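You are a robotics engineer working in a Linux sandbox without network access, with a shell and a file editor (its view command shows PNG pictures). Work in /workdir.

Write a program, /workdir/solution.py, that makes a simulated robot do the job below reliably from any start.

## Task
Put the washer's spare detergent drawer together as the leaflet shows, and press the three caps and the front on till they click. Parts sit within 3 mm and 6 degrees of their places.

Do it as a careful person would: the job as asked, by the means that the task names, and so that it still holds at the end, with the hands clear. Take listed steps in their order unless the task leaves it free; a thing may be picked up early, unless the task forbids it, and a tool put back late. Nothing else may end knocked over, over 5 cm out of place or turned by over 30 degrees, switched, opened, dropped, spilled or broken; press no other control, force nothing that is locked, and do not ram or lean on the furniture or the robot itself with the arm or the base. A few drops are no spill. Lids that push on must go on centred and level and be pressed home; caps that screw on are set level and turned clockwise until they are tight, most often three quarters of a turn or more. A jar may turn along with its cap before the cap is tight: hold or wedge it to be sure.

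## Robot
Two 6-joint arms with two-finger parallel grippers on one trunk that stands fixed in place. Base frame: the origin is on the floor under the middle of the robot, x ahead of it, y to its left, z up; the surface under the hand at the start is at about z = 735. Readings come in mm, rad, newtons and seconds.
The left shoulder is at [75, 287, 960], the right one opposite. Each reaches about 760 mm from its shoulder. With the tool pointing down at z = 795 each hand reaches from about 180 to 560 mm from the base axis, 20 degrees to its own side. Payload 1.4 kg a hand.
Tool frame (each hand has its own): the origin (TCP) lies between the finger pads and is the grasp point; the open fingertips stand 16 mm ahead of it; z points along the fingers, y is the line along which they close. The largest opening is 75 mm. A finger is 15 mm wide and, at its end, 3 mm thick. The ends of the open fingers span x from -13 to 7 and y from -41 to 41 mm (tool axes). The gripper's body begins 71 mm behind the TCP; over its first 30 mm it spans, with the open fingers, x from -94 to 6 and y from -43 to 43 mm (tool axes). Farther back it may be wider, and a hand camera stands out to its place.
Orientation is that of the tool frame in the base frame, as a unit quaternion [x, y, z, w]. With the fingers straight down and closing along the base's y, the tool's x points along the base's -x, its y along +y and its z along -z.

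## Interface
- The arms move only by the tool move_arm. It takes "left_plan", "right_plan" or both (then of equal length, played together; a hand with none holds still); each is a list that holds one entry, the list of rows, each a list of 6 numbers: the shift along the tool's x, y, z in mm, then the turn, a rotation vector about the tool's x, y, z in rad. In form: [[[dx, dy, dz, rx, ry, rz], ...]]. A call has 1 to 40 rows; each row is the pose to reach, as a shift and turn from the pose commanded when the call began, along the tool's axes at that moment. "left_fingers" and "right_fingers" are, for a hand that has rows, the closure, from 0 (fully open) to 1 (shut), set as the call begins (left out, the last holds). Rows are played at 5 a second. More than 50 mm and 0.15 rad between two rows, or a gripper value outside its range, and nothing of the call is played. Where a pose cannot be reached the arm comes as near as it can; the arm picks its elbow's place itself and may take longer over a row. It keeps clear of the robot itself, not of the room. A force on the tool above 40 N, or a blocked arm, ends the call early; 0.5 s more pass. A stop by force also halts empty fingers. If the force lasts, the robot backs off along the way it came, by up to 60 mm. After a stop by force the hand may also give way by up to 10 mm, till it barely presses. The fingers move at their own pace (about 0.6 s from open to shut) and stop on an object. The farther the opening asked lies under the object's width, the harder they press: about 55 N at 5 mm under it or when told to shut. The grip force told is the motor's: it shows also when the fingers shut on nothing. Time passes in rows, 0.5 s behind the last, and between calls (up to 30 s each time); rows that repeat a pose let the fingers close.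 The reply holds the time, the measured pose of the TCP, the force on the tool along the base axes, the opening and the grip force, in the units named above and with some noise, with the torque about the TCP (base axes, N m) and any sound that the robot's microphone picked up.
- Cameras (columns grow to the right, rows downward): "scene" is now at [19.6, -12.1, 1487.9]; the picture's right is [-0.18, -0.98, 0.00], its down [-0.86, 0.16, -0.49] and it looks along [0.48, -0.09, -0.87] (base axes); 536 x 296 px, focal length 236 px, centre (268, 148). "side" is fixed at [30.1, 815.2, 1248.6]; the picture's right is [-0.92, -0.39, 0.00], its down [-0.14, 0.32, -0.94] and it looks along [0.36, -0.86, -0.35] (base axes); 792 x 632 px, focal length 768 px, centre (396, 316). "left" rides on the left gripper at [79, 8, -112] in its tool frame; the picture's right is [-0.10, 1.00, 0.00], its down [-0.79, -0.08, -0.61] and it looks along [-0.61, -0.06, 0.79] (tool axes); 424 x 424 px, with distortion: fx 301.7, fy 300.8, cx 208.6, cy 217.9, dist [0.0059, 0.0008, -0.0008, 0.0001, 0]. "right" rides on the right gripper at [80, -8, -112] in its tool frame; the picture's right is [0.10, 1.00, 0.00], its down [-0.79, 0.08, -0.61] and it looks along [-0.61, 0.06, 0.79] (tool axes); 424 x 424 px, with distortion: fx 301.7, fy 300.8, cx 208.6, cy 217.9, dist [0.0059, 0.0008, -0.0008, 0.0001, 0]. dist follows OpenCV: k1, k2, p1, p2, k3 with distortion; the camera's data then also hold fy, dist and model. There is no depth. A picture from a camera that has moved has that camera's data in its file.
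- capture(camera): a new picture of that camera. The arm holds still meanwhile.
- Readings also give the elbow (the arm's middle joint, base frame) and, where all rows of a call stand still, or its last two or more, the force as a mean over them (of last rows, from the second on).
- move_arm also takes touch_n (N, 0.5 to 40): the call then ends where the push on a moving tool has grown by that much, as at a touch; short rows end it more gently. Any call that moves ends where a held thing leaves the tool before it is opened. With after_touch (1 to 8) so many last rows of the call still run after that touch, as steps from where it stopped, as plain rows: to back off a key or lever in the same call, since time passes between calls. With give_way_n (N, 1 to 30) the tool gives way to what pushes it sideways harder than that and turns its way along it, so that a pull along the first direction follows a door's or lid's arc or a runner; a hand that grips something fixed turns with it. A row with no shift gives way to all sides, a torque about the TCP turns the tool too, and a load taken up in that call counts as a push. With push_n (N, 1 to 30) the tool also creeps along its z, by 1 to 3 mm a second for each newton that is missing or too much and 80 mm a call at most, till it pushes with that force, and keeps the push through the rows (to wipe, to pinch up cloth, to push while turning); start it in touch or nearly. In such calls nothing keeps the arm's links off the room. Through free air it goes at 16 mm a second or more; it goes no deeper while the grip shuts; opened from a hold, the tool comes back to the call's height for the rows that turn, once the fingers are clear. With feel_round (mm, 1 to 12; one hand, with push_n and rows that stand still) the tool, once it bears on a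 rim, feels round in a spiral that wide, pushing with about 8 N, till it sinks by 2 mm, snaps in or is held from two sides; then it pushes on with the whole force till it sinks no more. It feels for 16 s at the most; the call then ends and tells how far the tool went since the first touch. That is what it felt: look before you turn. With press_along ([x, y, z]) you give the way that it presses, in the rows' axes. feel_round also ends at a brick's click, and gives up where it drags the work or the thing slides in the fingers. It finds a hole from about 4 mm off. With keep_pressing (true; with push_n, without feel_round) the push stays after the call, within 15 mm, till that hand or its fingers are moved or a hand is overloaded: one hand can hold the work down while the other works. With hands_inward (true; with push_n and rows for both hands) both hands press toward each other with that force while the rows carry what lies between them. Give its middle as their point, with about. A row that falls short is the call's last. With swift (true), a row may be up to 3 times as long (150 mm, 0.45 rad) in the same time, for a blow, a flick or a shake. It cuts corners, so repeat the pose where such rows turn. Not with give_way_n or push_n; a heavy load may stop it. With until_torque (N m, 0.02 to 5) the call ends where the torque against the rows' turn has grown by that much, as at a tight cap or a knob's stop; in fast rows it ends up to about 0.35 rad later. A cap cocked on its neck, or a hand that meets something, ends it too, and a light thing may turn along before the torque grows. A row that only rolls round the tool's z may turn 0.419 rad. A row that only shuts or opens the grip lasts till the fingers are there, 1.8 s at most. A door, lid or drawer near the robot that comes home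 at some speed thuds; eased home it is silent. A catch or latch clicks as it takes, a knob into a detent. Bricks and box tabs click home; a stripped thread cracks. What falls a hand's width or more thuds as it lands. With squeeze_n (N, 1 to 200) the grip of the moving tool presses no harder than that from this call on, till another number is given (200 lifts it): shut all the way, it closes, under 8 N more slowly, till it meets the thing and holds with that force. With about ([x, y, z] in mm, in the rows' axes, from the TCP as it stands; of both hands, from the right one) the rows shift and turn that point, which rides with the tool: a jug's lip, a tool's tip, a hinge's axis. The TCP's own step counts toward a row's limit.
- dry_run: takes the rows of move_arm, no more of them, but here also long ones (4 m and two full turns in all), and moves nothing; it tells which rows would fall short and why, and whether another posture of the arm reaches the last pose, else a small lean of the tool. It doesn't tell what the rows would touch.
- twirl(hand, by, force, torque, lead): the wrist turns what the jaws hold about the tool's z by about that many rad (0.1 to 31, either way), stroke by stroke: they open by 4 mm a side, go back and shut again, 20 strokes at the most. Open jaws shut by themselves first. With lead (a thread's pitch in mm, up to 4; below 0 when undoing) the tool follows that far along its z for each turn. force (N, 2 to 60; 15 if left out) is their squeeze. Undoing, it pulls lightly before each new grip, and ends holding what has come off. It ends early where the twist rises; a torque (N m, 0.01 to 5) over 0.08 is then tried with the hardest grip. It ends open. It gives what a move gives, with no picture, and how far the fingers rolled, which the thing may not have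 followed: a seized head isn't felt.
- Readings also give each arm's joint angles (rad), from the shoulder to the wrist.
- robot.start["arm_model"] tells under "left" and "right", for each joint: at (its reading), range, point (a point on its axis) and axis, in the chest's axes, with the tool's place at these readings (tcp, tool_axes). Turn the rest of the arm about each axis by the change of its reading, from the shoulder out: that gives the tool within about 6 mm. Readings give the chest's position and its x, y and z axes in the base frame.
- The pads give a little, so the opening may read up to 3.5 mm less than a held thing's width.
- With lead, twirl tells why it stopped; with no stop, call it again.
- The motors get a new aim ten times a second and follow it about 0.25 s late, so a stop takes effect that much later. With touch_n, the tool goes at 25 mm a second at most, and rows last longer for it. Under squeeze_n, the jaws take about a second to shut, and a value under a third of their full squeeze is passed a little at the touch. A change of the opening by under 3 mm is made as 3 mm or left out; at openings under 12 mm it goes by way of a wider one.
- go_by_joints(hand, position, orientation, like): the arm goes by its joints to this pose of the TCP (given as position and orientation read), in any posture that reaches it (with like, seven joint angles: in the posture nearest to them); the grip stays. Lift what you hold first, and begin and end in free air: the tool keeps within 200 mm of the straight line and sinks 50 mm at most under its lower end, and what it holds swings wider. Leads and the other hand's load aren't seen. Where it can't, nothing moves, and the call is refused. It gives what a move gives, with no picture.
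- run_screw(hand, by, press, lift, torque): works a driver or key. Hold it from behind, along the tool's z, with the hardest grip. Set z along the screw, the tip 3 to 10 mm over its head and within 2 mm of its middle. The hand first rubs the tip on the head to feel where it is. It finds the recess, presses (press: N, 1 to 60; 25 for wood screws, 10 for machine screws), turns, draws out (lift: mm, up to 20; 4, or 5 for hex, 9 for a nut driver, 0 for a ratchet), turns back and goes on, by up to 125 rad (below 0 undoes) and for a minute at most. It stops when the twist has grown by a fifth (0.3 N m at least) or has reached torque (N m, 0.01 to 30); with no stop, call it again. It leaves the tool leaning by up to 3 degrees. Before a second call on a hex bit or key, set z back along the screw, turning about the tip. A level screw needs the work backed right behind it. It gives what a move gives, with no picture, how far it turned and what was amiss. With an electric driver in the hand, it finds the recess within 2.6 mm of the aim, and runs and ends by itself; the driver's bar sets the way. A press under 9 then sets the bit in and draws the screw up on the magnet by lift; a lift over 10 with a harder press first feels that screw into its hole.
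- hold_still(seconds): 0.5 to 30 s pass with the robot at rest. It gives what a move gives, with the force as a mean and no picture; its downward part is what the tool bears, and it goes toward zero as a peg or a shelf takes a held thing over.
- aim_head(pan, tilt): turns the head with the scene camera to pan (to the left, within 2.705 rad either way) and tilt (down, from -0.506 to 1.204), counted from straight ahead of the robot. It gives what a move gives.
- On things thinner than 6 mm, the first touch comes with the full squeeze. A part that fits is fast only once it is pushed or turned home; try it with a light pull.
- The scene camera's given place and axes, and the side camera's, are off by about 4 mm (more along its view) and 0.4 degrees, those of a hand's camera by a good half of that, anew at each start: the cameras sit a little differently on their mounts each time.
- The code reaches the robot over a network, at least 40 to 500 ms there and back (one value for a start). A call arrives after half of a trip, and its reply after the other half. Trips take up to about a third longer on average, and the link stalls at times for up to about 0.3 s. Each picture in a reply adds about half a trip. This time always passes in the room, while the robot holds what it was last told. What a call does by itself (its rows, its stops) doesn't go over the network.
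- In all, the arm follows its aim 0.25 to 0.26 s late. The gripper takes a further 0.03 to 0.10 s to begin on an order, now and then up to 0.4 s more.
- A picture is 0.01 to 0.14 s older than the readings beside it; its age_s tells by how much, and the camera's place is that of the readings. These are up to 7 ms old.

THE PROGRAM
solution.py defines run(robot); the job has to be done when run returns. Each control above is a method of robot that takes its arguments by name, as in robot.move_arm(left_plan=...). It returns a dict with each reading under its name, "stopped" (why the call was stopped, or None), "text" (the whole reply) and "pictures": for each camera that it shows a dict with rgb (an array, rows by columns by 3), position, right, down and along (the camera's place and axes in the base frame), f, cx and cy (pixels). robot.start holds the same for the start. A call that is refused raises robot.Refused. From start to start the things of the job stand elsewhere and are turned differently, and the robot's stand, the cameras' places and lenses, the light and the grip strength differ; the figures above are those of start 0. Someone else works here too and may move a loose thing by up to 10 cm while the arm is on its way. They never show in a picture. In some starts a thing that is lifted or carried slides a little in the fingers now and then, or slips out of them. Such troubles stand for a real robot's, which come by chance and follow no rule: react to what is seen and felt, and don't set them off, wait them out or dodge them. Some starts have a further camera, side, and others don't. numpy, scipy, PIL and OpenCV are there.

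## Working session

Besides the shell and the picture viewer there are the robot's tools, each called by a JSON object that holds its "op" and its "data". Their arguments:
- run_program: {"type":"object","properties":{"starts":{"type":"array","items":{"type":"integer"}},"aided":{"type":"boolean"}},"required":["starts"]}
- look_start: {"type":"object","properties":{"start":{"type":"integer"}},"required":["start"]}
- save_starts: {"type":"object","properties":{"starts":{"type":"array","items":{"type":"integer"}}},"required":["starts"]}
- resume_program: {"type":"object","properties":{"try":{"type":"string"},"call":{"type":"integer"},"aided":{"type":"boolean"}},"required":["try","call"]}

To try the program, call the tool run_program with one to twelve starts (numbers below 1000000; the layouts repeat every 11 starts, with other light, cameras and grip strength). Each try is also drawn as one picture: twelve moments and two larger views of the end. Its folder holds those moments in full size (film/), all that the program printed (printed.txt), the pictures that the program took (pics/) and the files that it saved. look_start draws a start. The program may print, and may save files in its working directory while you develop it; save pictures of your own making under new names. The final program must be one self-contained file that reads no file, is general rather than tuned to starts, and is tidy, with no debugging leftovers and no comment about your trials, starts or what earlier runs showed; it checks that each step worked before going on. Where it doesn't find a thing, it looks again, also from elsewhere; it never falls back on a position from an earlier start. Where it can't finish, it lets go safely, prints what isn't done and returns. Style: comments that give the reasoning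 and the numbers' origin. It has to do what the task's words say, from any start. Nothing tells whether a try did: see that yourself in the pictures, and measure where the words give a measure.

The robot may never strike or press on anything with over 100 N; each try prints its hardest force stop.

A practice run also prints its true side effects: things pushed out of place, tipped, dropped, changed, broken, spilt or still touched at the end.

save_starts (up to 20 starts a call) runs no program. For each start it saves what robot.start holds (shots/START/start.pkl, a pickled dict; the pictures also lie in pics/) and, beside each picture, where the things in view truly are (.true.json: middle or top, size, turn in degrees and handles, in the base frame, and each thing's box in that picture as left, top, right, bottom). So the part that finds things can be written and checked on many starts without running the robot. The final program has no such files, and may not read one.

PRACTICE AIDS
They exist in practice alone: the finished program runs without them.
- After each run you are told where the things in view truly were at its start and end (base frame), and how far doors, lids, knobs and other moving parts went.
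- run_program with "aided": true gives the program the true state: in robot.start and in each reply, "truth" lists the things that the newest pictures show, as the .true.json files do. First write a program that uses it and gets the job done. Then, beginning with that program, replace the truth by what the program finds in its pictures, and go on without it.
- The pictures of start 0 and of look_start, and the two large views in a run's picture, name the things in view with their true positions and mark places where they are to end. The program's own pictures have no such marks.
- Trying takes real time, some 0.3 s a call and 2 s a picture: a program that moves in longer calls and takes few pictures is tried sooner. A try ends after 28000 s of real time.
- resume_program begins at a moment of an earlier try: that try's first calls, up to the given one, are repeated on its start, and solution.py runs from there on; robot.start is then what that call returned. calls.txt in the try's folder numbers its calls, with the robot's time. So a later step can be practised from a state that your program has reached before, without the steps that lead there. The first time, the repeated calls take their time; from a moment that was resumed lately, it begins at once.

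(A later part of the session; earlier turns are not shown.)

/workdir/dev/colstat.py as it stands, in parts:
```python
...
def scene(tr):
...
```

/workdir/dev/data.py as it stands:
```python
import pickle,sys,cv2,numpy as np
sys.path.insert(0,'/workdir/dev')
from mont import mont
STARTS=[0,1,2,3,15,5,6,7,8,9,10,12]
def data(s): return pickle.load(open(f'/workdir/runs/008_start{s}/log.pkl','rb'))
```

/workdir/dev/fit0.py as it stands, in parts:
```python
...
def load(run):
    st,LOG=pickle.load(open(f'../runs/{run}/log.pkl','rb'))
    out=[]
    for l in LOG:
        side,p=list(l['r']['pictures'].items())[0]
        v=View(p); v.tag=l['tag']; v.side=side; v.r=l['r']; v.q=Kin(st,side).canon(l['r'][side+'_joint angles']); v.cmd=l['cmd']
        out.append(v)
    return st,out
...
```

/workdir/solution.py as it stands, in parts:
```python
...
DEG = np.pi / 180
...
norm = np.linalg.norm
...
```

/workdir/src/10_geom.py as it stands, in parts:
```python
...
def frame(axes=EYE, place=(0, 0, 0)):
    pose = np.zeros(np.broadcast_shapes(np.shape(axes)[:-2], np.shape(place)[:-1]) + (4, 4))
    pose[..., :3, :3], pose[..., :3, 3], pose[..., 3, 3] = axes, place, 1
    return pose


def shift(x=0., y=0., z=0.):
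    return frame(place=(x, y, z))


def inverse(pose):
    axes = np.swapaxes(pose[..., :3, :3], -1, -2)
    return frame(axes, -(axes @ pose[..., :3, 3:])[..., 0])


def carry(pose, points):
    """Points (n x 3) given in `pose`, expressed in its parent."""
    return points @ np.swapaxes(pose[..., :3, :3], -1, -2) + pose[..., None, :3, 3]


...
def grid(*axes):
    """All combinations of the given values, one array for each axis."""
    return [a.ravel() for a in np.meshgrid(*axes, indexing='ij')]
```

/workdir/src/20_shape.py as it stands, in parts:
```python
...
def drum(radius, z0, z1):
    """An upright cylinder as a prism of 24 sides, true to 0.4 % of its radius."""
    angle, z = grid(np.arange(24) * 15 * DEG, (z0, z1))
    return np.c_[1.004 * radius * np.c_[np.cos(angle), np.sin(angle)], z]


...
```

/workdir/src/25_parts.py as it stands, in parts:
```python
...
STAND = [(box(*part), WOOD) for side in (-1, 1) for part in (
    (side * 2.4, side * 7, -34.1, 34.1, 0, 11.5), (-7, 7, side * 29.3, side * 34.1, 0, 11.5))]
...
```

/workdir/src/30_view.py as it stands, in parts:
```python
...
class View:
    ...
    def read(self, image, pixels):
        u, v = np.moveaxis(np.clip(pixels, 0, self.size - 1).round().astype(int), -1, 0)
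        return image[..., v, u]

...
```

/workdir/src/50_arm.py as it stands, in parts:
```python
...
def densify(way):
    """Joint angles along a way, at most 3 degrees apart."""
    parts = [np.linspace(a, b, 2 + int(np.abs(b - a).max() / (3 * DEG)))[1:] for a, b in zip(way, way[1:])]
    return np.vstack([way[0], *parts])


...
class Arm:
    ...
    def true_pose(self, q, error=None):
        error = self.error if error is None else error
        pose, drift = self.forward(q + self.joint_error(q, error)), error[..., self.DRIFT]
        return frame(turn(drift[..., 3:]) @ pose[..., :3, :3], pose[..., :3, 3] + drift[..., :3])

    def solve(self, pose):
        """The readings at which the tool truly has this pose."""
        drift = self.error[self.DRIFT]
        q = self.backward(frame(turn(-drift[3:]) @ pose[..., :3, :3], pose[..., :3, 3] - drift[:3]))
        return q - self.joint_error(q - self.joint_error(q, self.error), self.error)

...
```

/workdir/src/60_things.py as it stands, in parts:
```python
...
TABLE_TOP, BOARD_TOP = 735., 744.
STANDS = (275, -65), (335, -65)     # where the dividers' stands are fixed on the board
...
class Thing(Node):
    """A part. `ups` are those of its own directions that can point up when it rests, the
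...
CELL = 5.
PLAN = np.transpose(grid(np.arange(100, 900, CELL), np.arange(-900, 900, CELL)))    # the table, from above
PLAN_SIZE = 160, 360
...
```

```bash
cd /workdir; cat src/60_things.py
```

```text
# ------------------------------------------------------------------ things

X, Y, Z = EYE
TABLE_TOP, BOARD_TOP = 735., 744.
STANDS = (275, -65), (335, -65)     # where the dividers' stands are fixed on the board


def grips(middle, half, closing, width, opening, depth, cost=0., turns=range(-180, 180, 15), heading=-Z):
    """Grips on a face with this middle and half size, `width` thick along `closing`.

    The fingers point along `heading`, turned about `closing` by each of `turns` (degrees),
    and their tips reach `depth` past the face's border.
    """
    for angle, y in itertools.product(turns, (closing, -closing)):
        z = turn(closing * angle * DEG) @ heading
        border = np.min(np.divide(half, np.abs(z) + 1e-9))
        tool = frame(np.transpose([np.cross(y, z), y, z]), middle - z * (border - depth + FINGER[0, 0]))
        yield Grip(tool, width, opening, cost)


Grip = namedtuple('Grip', 'tool width opening cost')
LEANS = range(-45, 46, 15)


def shell_grips():
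    """Walls near the middle are pinched; the outer one serves once the pockets are filled."""
    walls = ((-6, .5, 25), Y, 0), ((-43.5, 30, 25), X, 1), ((31.5, 30, 25), X, 1), ((-12, -61, 25), Y, 3)
    return [grip for place, across, cost in walls for grip in grips(place, 10, across, 3, 22, 20, cost, LEANS)]


def insert_grips():
    """Across its 56 mm it goes into the shell; a wall is pinched only to fetch it nearer."""
    middle, half = (0, 0, 22.9), (35.2, 28, 22.9)
    return [*grips(middle, half, Y, 56, 75, 17), *grips(middle, half, X, 70.4, 75, 17, 6),
            *grips((33.8, 0, 35), 10.7, X, 2.8, 20, 19, 1, LEANS), *grips((0, 26.6, 35), 10.7, Y, 2.8, 18, 19, 1, LEANS)]


def cap_grips():
    return list(grips((0, 0, 40.2), 1.6, Y, 23.6, 45, 9.6, 0, [*range(-135, 136, 15), -50, 50]))


def divider_grips():
    """By the tab's faces; by its edges only if the divider has fallen flat."""
    return [*grips((0, 0, 44), 12, X, 2.7, 22, 19, 0, LEANS), *grips((0, 0, 46), 1, Y, 29.4, 48, 2, 6, LEANS)]


def front_grips():
    """From above it is held at y = -30, where the inner finger ends over the open channel."""
    found = [*grips((0, -30, 46), 6.7, X, 26.6, 54, 12, 0, (-30, -15, 0, 15, 30))]
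    for side in (-1, 1):
        found += grips((0, side * 60, 42), 11, X, 26.6, 54, 22, 1, [-side * a for a in (15, 30, 45, 60, 75)])
        found += grips((6, side * 25, 26.4), 7.3, Z, 52.7, 75, 17, 1, range(-60, 61, 15), -X)
    return found


class Thing(Node):
    """A part. `ups` are those of its own directions that can point up when it rests, the
    usual ones first; `fold` counts the turns about its z that leave it the same."""

    def __init__(self, belief, name, solids, colour, ups=(Z,), fold=1, grips=(), spacing=3.):
        super().__init__(belief)
        self.name, self.colour, self.shape = name, colour, Shape(solids, spacing)
        self.rests = [align(unit(up), Z) if up[2] > -1 else rx(np.pi) for up in ups]
        self.symmetries = frame(rz(np.arange(fold) * 2 * np.pi / fold))
        self.grips = [grip for grip in grips if self.takes(grip)]
        self.known = False
        self.done = False

    def takes(self, grip):
        """Whether the fingers stay clear of the part's other walls, open and nearly shut."""
        return not any(self.shape.holds(carry(grip.tool, finger_shape(width).point)).any()
                       for width in (grip.width + 2, grip.opening))

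    def resting(self, rest, x, y, level, yaw):
        """Poses in which the thing rests with its middle over (x, y)."""
        origin = -rest @ self.shape.middle * (1, 1, 0) - Z * (self.shape.corners @ rest[2]).min()
        return frame(rz(yaw), np.stack(np.broadcast_arrays(x, y, level), -1)) @ frame(rest, origin)

    @property
    def centre(self):
        return carry(self.pose, self.shape.middle[None])[0]


@lru_cache
def finger_shape(width):
    return Shape(finger_solids(width), 2., creases=False)


class Scene:
    """Where the things are, as far as the cameras have shown."""

    def __init__(self, robot):
        self.robot = robot
        self.belief = belief = Belief()
        self.arms = [Arm(robot, side, belief) for side in ('left', 'right')]
        self.head = Node(belief, Node(belief), frame(), spreads((3, 3, 5), 0.4))
        colours = {'green': GREEN, 'yellow': YELLOW, 'blue': BLUE}
        lying = np.array([np.cos(4.5 * DEG), 0, np.sin(4.5 * DEG)])     # a cap's head props it up
        self.board = Thing(belief, 'board', BOARD, WOOD, spacing=10)
        self.shell = Thing(belief, 'shell', shell_solids(), WHITE, grips=shell_grips(), spacing=4)
        self.front = Thing(belief, 'front', front_solids(), WHITE, (Z, X, Y, -Y, -X, -Z), 1, front_grips())
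        self.inserts = [Thing(belief, name + ' insert', insert_solids(colour), colour, (Z, X, Y, -Z), 2,
                              insert_grips()) for name, colour in colours.items()]
        self.caps = [Thing(belief, name + ' cap', cap_solids(colour), colour, (Z, lying, -Z), 24, cap_grips(), 2)
                     for name, colour in colours.items()]
        self.dividers = [Thing(belief, name + ' divider', DIVIDER, GREY, (X,), 2, divider_grips(), 2)
                         for name in ('first', 'second')]
        self.stands = [Thing(belief, 'stand', STAND, WOOD) for _ in STANDS]
        # In this order each thing can be told from what is left unexplained by those before it.
        self.parts = [self.shell, *self.inserts, self.front, *self.caps, *self.dividers]
        self.things = [self.board, *self.stands, *self.parts]
        self.top = self.room = None     # maps over PLAN

    # Taking pictures

    def photograph(self, arm):
        view = View(self.robot.capture(camera=arm.side)['pictures'][arm.side], arm.camera)
        view.free[305:] = 0     # the gripper's body
        for corners, _ in finger_solids(arm.width):
            view.free &= 1 - view.silhouette(corners, inverse(arm.camera.local))
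        view.free = cv2.erode(view.free, np.ones((7, 7), np.uint8))
        return view

    def calibrate(self, arm):
        """Finds how the camera sits on the hand from the outline of the open fingers."""
        view = View(self.robot.capture(camera=arm.side)['pictures'][arm.side], arm.camera)
        view.free[255:] = 0
        guess = inverse(arm.camera.local)
        fingers, spread = finger_shape(FULL_WIDTH), np.diag(spreads(2.5, 0.2) ** 2)
        starts = view.slide(fingers, [guess], 18)[:1]
        pose, share, _ = view.fit(fingers, starts[0][1], guess, spread, reaches=(8, 6, 4, 3, 2, 2))
        if share > 0.5:
            arm.camera.put(arm, inverse(pose), spreads(0.5, 0.2))
        return share > 0.5

    def overview(self, pan=0., tilt=0.95):
        self.robot.aim_head(pan=pan, tilt=tilt)
        picture = self.robot.capture(camera='scene')['pictures']['scene']
        self.head.parent.local = camera_pose(picture)
        return View(picture, self.head)

    # Finding things in them

    def company(self, view, thing, pose):
        """The things that may hide this one at `pose`, as (shape, pose in the camera's frame)."""
        into, company = inverse(view.camera.pose), []
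        here = unit(carry(into @ pose, thing.shape.middle[None])[0])
        for other in self.things[1:]:
            there = carry(into, other.centre[None])[0]
            near = norm(np.cross(here, there)) < norm(thing.shape.half) + norm(other.shape.half) + 30
            if other.known and other is not thing and near:
                company.append((other.shape, into @ other.pose))
        return company

    def best_fit(self, view, thing, trials, others, colours=None):
        """Fits from each (start, guess, spread); gives the best as (score, pose, information)."""
        best = -np.inf, None, None
        for start, guess, spread in trials:
            pose, share, information = view.fit(thing.shape, start, guess, spread, others, (6, 4, 3, 2, 2))
            step = to_step(inverse(guess) @ pose)
            score = (share * view.agreement(thing.shape, pose, others, colours)
                     - 0.003 * step @ np.linalg.solve(spread, step))
            if score > best[0]:
                best = score, pose, information
        return best

    def follow(self, view, thing, least=0.35):
        """Looks for a thing where it is believed to be, and learns from it. None if out of sight."""
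        guess, slope = thing.seen_from(view.camera)
        others = self.company(view, thing, thing.pose)
        if view.faces(thing.shape, guess, others)[2] < 0.2:
            return None
        # Any fit may be off by 0.15 pixels and, as sizes aren't exact, 0.2 % in distance.
        middle = carry(guess, thing.shape.middle[None])[0]
        pixel, ray = norm(middle) / view.focal[0], middle @ guess[:3, :3]
        spread = slope @ self.belief.covariance @ slope.T + block_diag(
            EYE * (0.15 * pixel) ** 2 + np.outer(ray, ray) * 0.002 ** 2, EYE * (0.05 * DEG) ** 2)
        reach = int(np.clip(3 * np.sqrt(spread.diagonal()[:3].max()) / pixel, 4, 60))
        starts = guess @ to_pose(SAMPLES[:4 + min(reach, 20)] @ np.linalg.cholesky(spread).T)
        starts = [guess] + [pose for _, pose in view.slide(thing.shape, starts, reach, others)[:3]]
        score, pose, information = self.best_fit(view, thing, [(s, guess, spread) for s in starts], others)
        thing.score = score
        if score > least:
            self.belief.learn(slope, spread, to_step(inverse(guess) @ pose), information)
        return score > least

    def expected(self, view, but=None):
        """The colour that each pixel would have with only the known things on the table."""
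        into = inverse(view.camera.pose)
        colours = np.full(view.free.shape, TABLE)
        things = [t for t in self.things if t.known and t is not but]
        for thing in sorted(things, key=lambda t: (t is not self.board, t.centre[2])):
            pose = into @ thing.pose
            v, u = np.nonzero(view.silhouette(thing.shape.corners, pose))
            if len(u):
                step = 1 + int(np.sqrt(len(u) / 6000))
                cells, index = np.unique(u // step + 1j * (v // step), return_inverse=True)
                rays = view.ray((np.c_[cells.real, cells.imag] + 0.5) * step - 0.5)
                way, colour = thing.shape.hit(inverse(pose)[:3, 3], rays @ pose[:3, :3])
                colours[v, u] = np.where(np.isfinite(way)[index], colour[index], colours[v, u])
        return colours

    def level(self, x, y):
        """The height of the table or board at these places."""
        if not self.board.known:
            return np.full(np.shape(x), TABLE_TOP)
        return np.where(self.inside_board(x, y) > 0, BOARD_TOP, TABLE_TOP)

    def inside_board(self, x, y):
        """How far places lie inside the board's outline."""
        flat = (np.stack([x, y], -1) - self.board.pose[:2, 3]) @ self.board.pose[:2, :2]
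        return (self.board.shape.half[:2] - np.abs(flat)).min(-1)

    def from_above(self, view, image, height):
        """A picture's values at the cells of PLAN, taken at this height."""
        pixels = view.project(carry(inverse(view.camera.pose), np.c_[PLAN, np.ones(len(PLAN)) * height]))
        return (view.read(image, pixels) * view.shows(pixels)).reshape(PLAN_SIZE).astype(np.float32)

    def hunt(self, view, thing, rests, least=0.2):
        """Searches a whole picture for a thing that rests in one of the given ways."""
        colours = view.colours * (1 - 0.8 * np.moveaxis(ALIKE[self.expected(view, thing)], -1, 0))
        # Seen from above, the thing is a patch of its colour and size that nothing else explains.
        size = np.sqrt(np.prod(np.sort(thing.shape.half)[1:]))
        patch = self.from_above(view, colours[thing.colour], self.level(*PLAN.T) + thing.shape.half.min())
        patch = blur(patch * self.top, 0.6 * size / CELL) - blur(patch * self.top, 1.5 * size / CELL)
        yaws = np.arange(-120, -59, 4) if thing is self.board else np.arange(0, 360, 15 if size < 80 else 7.5)
        best = least, None
        for _ in range(4):
            if patch.max() < 0.01 or best[0] > 0.6:
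                break
            x, y = PLAN[patch.argmax()]
            patch.flat[norm(PLAN - (x, y), axis=1) < 1.3 * size] = 0
            poses = [thing.resting(rest, x, y, self.level(x, y), yaw * DEG) for rest in rests for yaw in yaws
                     if abs(rest[2, 2]) < 0.9 or yaw < 360 / len(thing.symmetries)]
            best = max(best, self.try_poses(view, thing, poses, 0.7 * size + 12, colours), key=lambda b: b[0])
        thing.known, thing.score = best[1] is not None, best[0]
        if thing.known:
            thing.put(None, self.settled(thing, best[1]), self.doubt(thing, 8, 5))
            self.follow(view, thing, 0.)
        return thing.known

    def try_poses(self, view, thing, poses, reach, colours):
        """The best fit within `reach` mm of any of these resting poses, as (score, pose)."""
        camera = view.camera.pose
        others = self.company(view, thing, poses[0])
        reach = int(reach * view.focal[0] / norm(poses[0][:3, 3] - camera[:3, 3]))
        # Sliding ignores perspective, so the best poses are set down anew and slid again.
        for keep in 8, 6, 4:
            found = view.slide(thing.shape, inverse(camera) @ poses, reach, others, colours)[:keep]
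            poses = np.reshape([self.settled(thing, camera @ pose) for _, pose in found], (-1, 4, 4))
            reach = reach // 2 + 2
        spread = self.doubt(thing, 30, 20) + spreads(2, 0.3)
        trials = [(pose, pose, thing.noise(spread, camera @ pose)) for pose in inverse(camera) @ poses]
        score, pose, _ = self.best_fit(view, thing, trials, others, colours)
        if pose is None:
            return 0., None
        # A piece of a shirt or of the leaflet has more of its colour all round it.
        outside = cv2.distanceTransform(1 - view.silhouette(thing.shape.corners, pose), cv2.DIST_L2, 3)
        return score * (1 - colours[thing.colour][(outside > 2) & (outside < 7)].mean()), camera @ pose

    def doubt(self, thing, across, yaw):
        """Spreads of a resting pose. Small things may be propped on the board's 9 mm edge."""
        height, tilt = (0.4, 0.15) if thing in (self.board, self.shell) else (4, 5)
        return spreads((across, across, height), (tilt, tilt, yaw))

    def map_table(self, view):
        """Notes where the table's top is: the outline of the largest patch of its colour."""
        bare = self.from_above(view, view.colours[TABLE], TABLE_TOP) > 0.5
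        _, patches, sizes, _ = cv2.connectedComponentsWithStats(bare.astype(np.uint8))
        cells = np.argwhere(patches == 1 + sizes[1:, cv2.CC_STAT_AREA].argmax())[:, ::-1]
        top = cv2.fillConvexPoly(np.zeros(PLAN_SIZE, np.uint8), cv2.convexHull(cells), 1)
        # Beyond x = 700 nothing is in reach, and there the leaflet's pictures would mislead.
        self.top = cv2.erode(top, np.ones((3, 3))) * (PLAN[:, 0] < 700).reshape(PLAN_SIZE)

    def map_obstacles(self, view):
        """Notes how far each place is from anything that is neither bare table nor a known thing."""
        into = inverse(view.camera.pose)
        known = sum(view.silhouette(t.shape.corners, into @ t.pose) for t in self.things if t.known)
        # The table looks green where it is in deep shadow.
        harmless = view.colours[TABLE] + view.colours[GREEN] + cv2.dilate(known, np.ones((5, 5)))
        foreign = (self.from_above(view, harmless, TABLE_TOP) < 0.5).astype(np.uint8)
        foreign = cv2.morphologyEx(foreign, cv2.MORPH_OPEN, np.ones((5, 5)))
        self.room = cv2.distanceTransform(1 - foreign, cv2.DIST_L2, 5) * CELL

    def settled(self, thing, pose):
        """The resting pose that comes nearest to this one."""
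        rest = max(thing.rests, key=lambda r: r[2] @ pose[2, :3])
        x, y, _ = carry(pose, thing.shape.middle[None])[0]
        level = TABLE_TOP if thing is self.board else self.level(x, y)
        spin = pose[:3, :3] @ rest.T
        return thing.resting(rest, x, y, level, np.arctan2(spin[1, 0] - spin[0, 1], spin[0, 0] + spin[1, 1]))


CELL = 5.
PLAN = np.transpose(grid(np.arange(100, 900, CELL), np.arange(-900, 900, CELL)))    # the table, from above
PLAN_SIZE = 160, 360
SAMPLES = np.random.default_rng(0).normal(size=(24, 6)) * np.sign(np.arange(24))[:, None]
```

```bash
cd /workdir; cat dev/lib2.py dev/t_hand.py dev/mont.py
```

```text
import glob,sys,pickle,time
for f in sorted(glob.glob('/workdir/src/*.py')): exec(compile(open(f).read(),f,'exec'),globals())
from data import *
np.set_printoptions(suppress=True,linewidth=200,precision=2)
class Fake:
    def __init__(s,start):
        st,s.tr,s.LOG,cams=data(start); s.start=dict(st); s.start['pictures']={}
        for k,c in cams.items():
            T=frame(Rotation.from_quat(st[k+'_orientation']).as_matrix(),st[k+'_position'])@c
            s.start['pictures'][k]=dict(right=T[:3,0],down=T[:3,1],along=T[:3,2],position=T[:3,3])
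        s.i=0
    def aim_head(s,**k): pass
    def capture(s,camera): return dict(pictures={camera:s.LOG[s.i]['pic']})
def truth_of(t,tr):
    w={'first':'divider','second':'divider'}.get(t.name.split()[0]); c=[x for x in tr if (w in x['name'] if w else all(k in x['name'] for k in t.name.split()))]
    return min(c,key=lambda x:norm(x['centre']-t.centre)) if c else None
def paint(sc,view,k=2):
    im=cv2.resize(view.image.clip(0,255).astype(np.uint8)[...,::-1],None,fx=k,fy=k,interpolation=cv2.INTER_CUBIC)
    for t in sc.things:
        if not t.known: continue
        P,l,px,n=view.edges(t.shape,inverse(view.camera.pose)@t.pose,sc.company(view,t,t.pose))
        for p in px: cv2.circle(im,tuple(np.round(((p+0.5)*k-0.5)*16).astype(int)),9,(0,0,255) if t.colour!=WOOD else (255,0,255),-1,cv2.LINE_AA,4)
    return im
from lib2 import *
def survey(r,sc):
    v=sc.overview(); sc.map_table(v); sc.hunt(v,sc.board,sc.board.rests)
    for st,d,(u,w) in zip(sc.stands,sc.dividers,STANDS):
        st.put(sc.board,shift(u,w,9),spreads(2,0.5)); d.put(st,frame(),spreads(.3,.5)); st.known=d.known=True
    for t in sc.parts:
        if not t.known: sc.hunt(v,t,t.rests[:1 if 'insert' in t.name else 2])
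    sc.map_obstacles(v)
def setq(a,q,d):
    rd=np.insert(q*a.signs+(0,0,0,0,np.pi/2,0),2,0); a.note({**a.reply,a.side+'_joint angles':rd}); a.heading=np.sign(d)
if __name__=='__main__':
  for s in STARTS[int(sys.argv[1])::2]:
    t0=time.time(); r=Fake(s); sc=Scene(r); survey(r,sc); out=[]
    out.append('head max %.0f'%max(norm(t.centre-truth_of(t,r.tr)['centre']) if t.known else 999 for t in sc.parts))
    for a in sc.arms:
        idx=[i for i,l in enumerate(r.LOG) if l['cam']==a.side]; r.i=idx[0]; m0=a.camera.local.copy(); ok=sc.calibrate(a)
        M=pickle.load(open(f'fit_{s}.pkl','rb'))[0][a.side]; out.append('\n   %s cal %d %.1f'%(a.side,ok,norm(M[:3,3]-a.camera.local[:3,3])))
        sh=[i for i in idx if 'shell' in r.LOG[i]['tag']]
        for i in sh[:2]+[i for i in idx[1:] if i not in sh]+sh[2:4]:
            l=r.LOG[i]; r.i=i; setq(a,l['q'],l['dir']); v=sc.photograph(a)
            for t in [t for t in sc.parts if all(w in l['tag'] for w in t.name.split()) or ('divider' in t.name and 'divider' in l['tag'])]:
                c0=t.seen_from(a.camera)[0]; c0=carry(c0,t.shape.middle[None])[0]
                if 'shell' in t.name or 'divider' in t.name: res=sc.follow(v,t)
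                else: res=sc.hunt(v,t,t.rests[:1 if 'insert' in t.name else 2])
                if res is None: continue
                x=truth_of(t,r.tr); c1=carry(t.seen_from(a.camera)[0],t.shape.middle[None])[0]
                up=np.degrees(np.arccos(t.pose[2,2]))
                out.append('%s%s %.2f j%.0f d%.0f t%.0f'%('' if res else '!!',''.join(w[0] for w in t.name.split()),t.score,norm(c1-c0),norm(t.centre-x['centre']),up-x['tilt']))
    print(s,'%.0fs'%(time.time()-t0),' | '.join(out),flush=True)
import cv2,numpy as np,sys,pickle
def mont(ims,cols,out,scale=1.0,labels=None):
    ims=[cv2.resize(i,None,fx=scale,fy=scale,interpolation=cv2.INTER_CUBIC if scale>1 else cv2.INTER_AREA) for i in ims]
    h=max(i.shape[0] for i in ims); w=max(i.shape[1] for i in ims)
    rows=(len(ims)+cols-1)//cols
    M=np.zeros((rows*h,cols*w,3),np.uint8)
    for k,i in enumerate(ims):
        i=i.copy()
        cv2.putText(i,str(k if labels is None else labels[k]),(4,16),0,0.55,(255,0,255),2)
        M[k//cols*h:k//cols*h+i.shape[0],k%cols*w:k%cols*w+i.shape[1]]=i
    cv2.imwrite(out,M)
if __name__=='__main__':
    st,LOG=pickle.load(open(sys.argv[1],'rb'))
    idx=eval(sys.argv[2]); 
    mont([list(LOG[i]['r']['pictures'].values())[0]['rgb'][...,::-1] for i in idx],int(sys.argv[3]),'m.png',float(sys.argv[4]),list(idx))
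```

View /workdir/start0/pics/000_side.png

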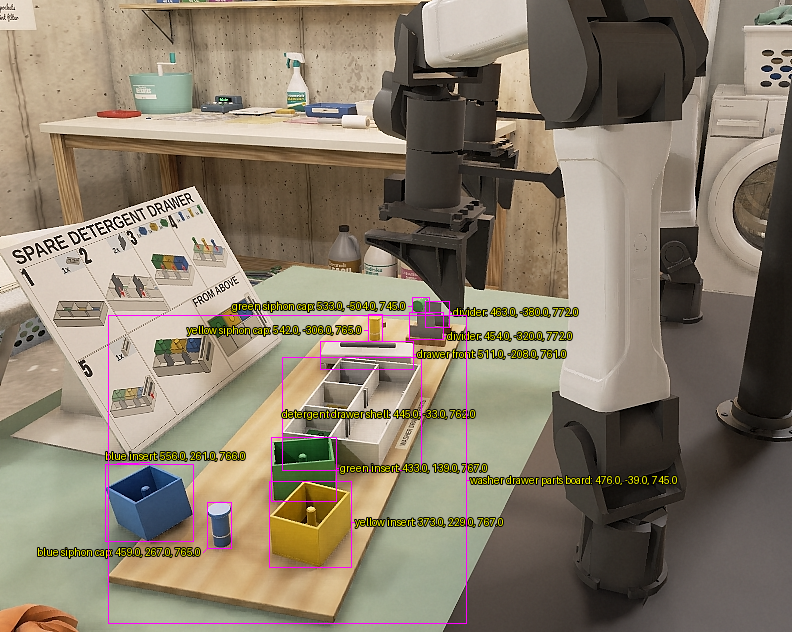

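```bash
cd /workdir; ls shots shots/0 shots/0/pics pics 2>/dev/null | head -60; cat dev/data.py; python3 -c "
import json
d=json.load(open('shots/0/pics/000_scene.true.json'))
print(json.dumps(d)[:3500])"
```

```text
pics:

shots:
0
1
10
11
12
13
14
15
16
17
18
19
2
3
4
5
6
7
8
9

shots/0:
pics
start.pkl

shots/0/pics:
000_left.json
000_left.png
000_left.true.json
000_right.json
000_right.png
000_right.true.json
000_scene.json
000_scene.png
000_scene.true.json
000_side.json
000_side.png
000_side.true.json
import pickle,sys,cv2,numpy as np
sys.path.insert(0,'/workdir/dev')
from mont import mont
STARTS=[0,1,2,3,15,5,6,7,8,9,10,12]
def data(s): return pickle.load(open(f'/workdir/runs/008_start{s}/log.pkl','rb'))
{"time_s": 0.0, "things": [{"name": "detergent drawer shell", "centre": [445.0, -33.0, 762.0], "size": [240.0, 125.0, 36.0], "yaw": -81.0, "tilt": 0, "foot_top_z": [744.0, 780.0], "box": [216, 120, 291, 172]}, {"name": "divider", "centre": [454.0, -320.0, 772.0], "size": [3.0, 57.0, 56.0], "yaw": -81.0, "tilt": 0, "foot_top_z": [744.0, 800.0], "box": [326, 122, 334, 138]}, {"name": "divider", "centre": [463.0, -380.0, 772.0], "size": [3.0, 57.0, 56.0], "yaw": -81.0, "tilt": 0, "foot_top_z": [744.0, 800.0], "box": [340, 117, 349, 133]}, {"name": "green insert", "centre": [433.0, 139.0, 767.0], "size": [70.0, 56.0, 46.0], "yaw": -148.0, "tilt": 0, "foot_top_z": [744.0, 790.0], "box": [199, 156, 217, 169]}, {"name": "yellow insert", "centre": [373.0, 229.0, 767.0], "size": [70.0, 56.0, 46.0], "yaw": -90.0, "tilt": 0, "foot_top_z": [744.0, 790.0], "box": [163, 166, 186, 187]}, {"name": "blue insert", "centre": [556.0, 261.0, 766.0], "size": [70.0, 56.0, 46.0], "yaw": 158.0, "tilt": 11, "foot_top_z": [735.0, 797.0], "box": [154, 119, 171, 142]}, {"name": "green siphon cap",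 "centre": [533.0, -504.0, 745.0], "size": [24.0, 24.0, 42.0], "yaw": -20.0, "tilt": 86, "foot_top_z": [730.0, 761.0]}, {"name": "yellow siphon cap", "centre": [542.0, -306.0, 765.0], "size": [24.0, 24.0, 42.0], "yaw": -81.0, "tilt": 0, "foot_top_z": [744.0, 786.0]}, {"name": "blue siphon cap", "centre": [459.0, 267.0, 765.0], "size": [24.0, 24.0, 42.0], "yaw": -81.0, "tilt": 0, "foot_top_z": [744.0, 786.0], "box": [160, 149, 167, 159]}, {"name": "drawer front", "centre": [511.0, -208.0, 761.0], "size": [34.0, 144.0, 53.0], "yaw": -79.0, "tilt": 90, "foot_top_z": [744.0, 778.0], "box": [280, 106, 313, 142]}, {"name": "washer drawer parts board", "centre": [476.0, -39.0, 745.0], "size": [760.0, 235.0, 21.0], "yaw": -81.0, "tilt": 0, "foot_top_z": [735.0, 756.0], "box": [144, 95, 360, 204]}]}
```

```bash
cd /workdir; export OMP_NUM_THREADS=1
python3 - <<'E'
import re
p='src/25_parts.py'; s=open(p).read()
s=s.rstrip('\n')+"\nPEG = [(drum(4.5, 0, 12), WOOD)]\n"
open(p,'w').write(s)
p='src/60_things.py'; s=open(p).read()
s=s.replace("""STANDS = (275, -65), (335, -65)     # where the dividers' stands are fixed on the board
""","""STANDS = (275, -65), (335, -65)             # where the dividers' stands are fixed on the board
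PEGS = (275, 25), (335, 25), (-305, 30)     # and the pegs for the caps
""")
s=s.replace("""        self.stands = [Thing(belief, 'stand', STAND, WOOD) for _ in STANDS]
""","""        self.stands = [Thing(belief, 'stand', STAND, WOOD) for _ in STANDS]
        self.pegs = [Thing(belief, 'peg', PEG, WOOD) for _ in PEGS]
""")
s=s.replace("[self.board, *self.stands, *self.parts]","[self.board, *self.stands, *self.pegs, *self.parts]")
s=s.replace("""        foreign = cv2.morphologyEx(foreign, cv2.MORPH_OPEN, np.ones((5, 5)))
""","""        # Between the table's near edge and the robot there is only the floor.
        foreign *= (self.top > 0) | (PLAN[:, 0] > 300).reshape(PLAN_SIZE)
        foreign = cv2.morphologyEx(foreign, cv2.MORPH_OPEN, np.ones((5, 5)))
""")
open(p,'w').write(s)
E
cat > src/70_plan.py <<'E'


# ---------------------------------------------------------------- planning

HOVER = 60.         # how far a hand stands off before it grips, and lifts after
HOP = 12.           # the cost of one more pick and place, against that of awkward grips
ROOMY = 150.        # a gap beyond which more room is of no use
Hop = namedtuple('Hop', 'cost arm grip symmetry end last')


@lru_cache
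def hand_balls(width):
    """The hand as balls (x, y, z, radius); farther from the tips they have more margin."""
    balls = [(x, y, -86, 23) for x, y in zip(*grid((-79, -44, -9), (-45, -15, 15, 45)))]
    balls += [(-44, 0, -120, 40), (-44, 0, -166, 48), (40, 0, -105, 23), (80, 0, -111, 32)]     # wrist, camera
    for z in (14.5, 9, 2, -6, -15, -25, -36, -48, -60):
        least, thick = (np.interp(-z, -FINGER[:, 0], FINGER[:, k]) for k in (1, 2))
        for x in np.linspace(least + thick / 2, 5.5 - thick / 2, 2 + int((5.5 - least) / (8 + thick))):
            balls += [(x, side * (width + thick) / 2, z, thick / 2 + (30 - z) / 18) for side in (-1, 1)]
    return np.array(balls)


def load_balls(thing, pose=frame()):
    """A thing's bounding box as a lattice of small balls."""
    spans = [np.linspace(-half, half, 2 + int(half / 10)) for half in thing.shape.half]
    return np.insert(carry(pose, thing.shape.middle + np.transpose(grid(*spans))), 3, 0, axis=1)


def lookup(chart, points):
    """A map over PLAN at these points."""
    cells = np.clip((points[..., :2] - PLAN[0]) / CELL + 0.5, 0, np.subtract(PLAN_SIZE, 1)).astype(int)
    return chart[cells[..., 0], cells[..., 1]]


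def gaps(scene, poses, balls, ignore=()):
    """The least distance from these balls, at each pose, to anything. Ignoring the board
    ignores the table as well."""
    things = [(inverse(t.pose @ shift(*t.shape.middle)), t.shape.half)
              for t in scene.things if t.known and t not in ignore]
    span = norm(balls[:, :3], axis=1).max() + ROOMY
    found = [np.zeros(0)]
    for first in range(0, len(poses), 500):
        some = poses[first:first + 500]
        points = carry(some, balls[:, :3])
        x, z = points[..., 0], points[..., 2]
        # Laundry lies up to 11 cm high, the leaflet stands 30 cm high behind the board,
        # and the plate that carries the arms ends at x = 150, z = 900.
        gap = np.hypot(lookup(scene.room, points), np.maximum(z - np.where(x > 650, 1050, 845), 0))
        gap = np.minimum(gap, np.hypot(np.maximum(x - 150, 0), np.maximum(z - 900, 0)))
        if scene.board not in ignore:
            gap = np.minimum(gap, z - TABLE_TOP)
        for into, half in things:
            near = norm(carry(into, some[:, :3, 3]), axis=1) < span + norm(half)
            beyond = np.abs(carry(into, points[near])) - half
            gap[near] = np.minimum(gap[near], norm(np.maximum(beyond, 0), axis=-1) + np.minimum(beyond.max(-1), 0))
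        found.append(np.minimum((gap - balls[:, 3]).min(1), ROOMY))
    return np.concatenate(found)


def route(scene, arm, goal, width):
    """Joint angles on the way to `goal`, drawn up and in no farther than is needed."""
    balls = hand_balls(round(width))
    if arm.held:
        balls = np.vstack([balls, load_balls(arm.held, arm.held.local)])
    ways = []
    for lift in (0, 0.15, 0.3, 0.5, 0.75, 1):
        raised = [q + lift * (HIGH - q) * (0, 1, 1, 1, 1, 0) for q in (arm.q, goal)]
        way = densify([arm.q, *raised, goal])
        poses = arm.true_pose(way)
        gap = gaps(scene, poses, balls, [arm.held])
        # Under way the arm strays by up to 2 cm; near the ends it is slow and strays less.
        allowed = [gap[end] - 4 + 0.25 * norm(poses[:, :3, 3] - poses[end, :3, 3], axis=1) for end in (0, -1)]
        ways.append(((gap - np.minimum(np.minimum(*allowed), 30)).min(), way))
        if ways[-1][0] >= 0:
            break
    return max(ways, key=lambda entry: entry[0])[1]


def reach_costs(arm, tools):
    """What these tool poses cost an arm: leaning is imprecise, and so is a joint near its end."""
    slack = np.min([arm.slack(arm.solve(pose))
                    for pose in (tools, tools @ shift(z=-HOVER), shift(z=HOVER) @ tools)], 0) / DEG
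    lean = np.arccos(np.clip(-tools[..., 2, 2], -1, 1)) / DEG
    return np.where(slack > 3, (lean / 25) ** 2 + np.maximum(15 - slack, 0) / 4, np.inf)


def grip_costs(scene, part, poses, ignore, seating=False):
    """The cost of each grip, by (pose, arm, grip), and the part's symmetry that it is had with."""
    tools = poses[:, None, None] @ (np.array([grip.tool for grip in part.grips])[:, None] @ part.symmetries[::-1])
    raise NotImplementedError
E
python3 - <<'E'
import pickle,numpy as np
st=pickle.load(open('/workdir/shots/0/start.pkl','rb'))
print(np.degrees(st['arm_model']['left']['range']).round(0).tolist()); print(np.degrees(st['arm_model']['right']['range']).round(0).tolist())
import json
for s in range(11):
    d=json.load(open(f'/workdir/shots/{s}/pics/000_scene.true.json'))
    print(s,' | '.join('%s %s %d t%d'%(''.join(w[0] for w in t['name'].split()),[int(v) for v in t['centre'][:2]],t['yaw'],t['tilt']) for t in d['things']))
E
```

```text
[[-148.0, 173.0], [-88.0, 118.0], [0.0, 0.0], [2.0, 175.0], [-88.0, 88.0], [2.0, 178.0], [-118.0, 118.0]]
[[-148.0, 173.0], [-88.0, 118.0], [0.0, 0.0], [2.0, 175.0], [-88.0, 88.0], [2.0, 178.0], [-118.0, 118.0]]
0 dds [445, -33] -81 t0 | d [454, -320] -81 t0 | d [463, -380] -81 t0 | gi [433, 139] -148 t0 | yi [373, 229] -90 t0 | bi [556, 261] 158 t11 | gsc [533, -504] -20 t86 | ysc [542, -306] -81 t0 | bsc [459, 267] -81 t0 | df [511, -208] -79 t90 | wdpb [476, -39] -81 t0Traceback (most recent call last):
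  File "<stdin>", line 7, in <module>
  File "<stdin>", line 7, in <genexpr>
KeyError: 'yaw'
```

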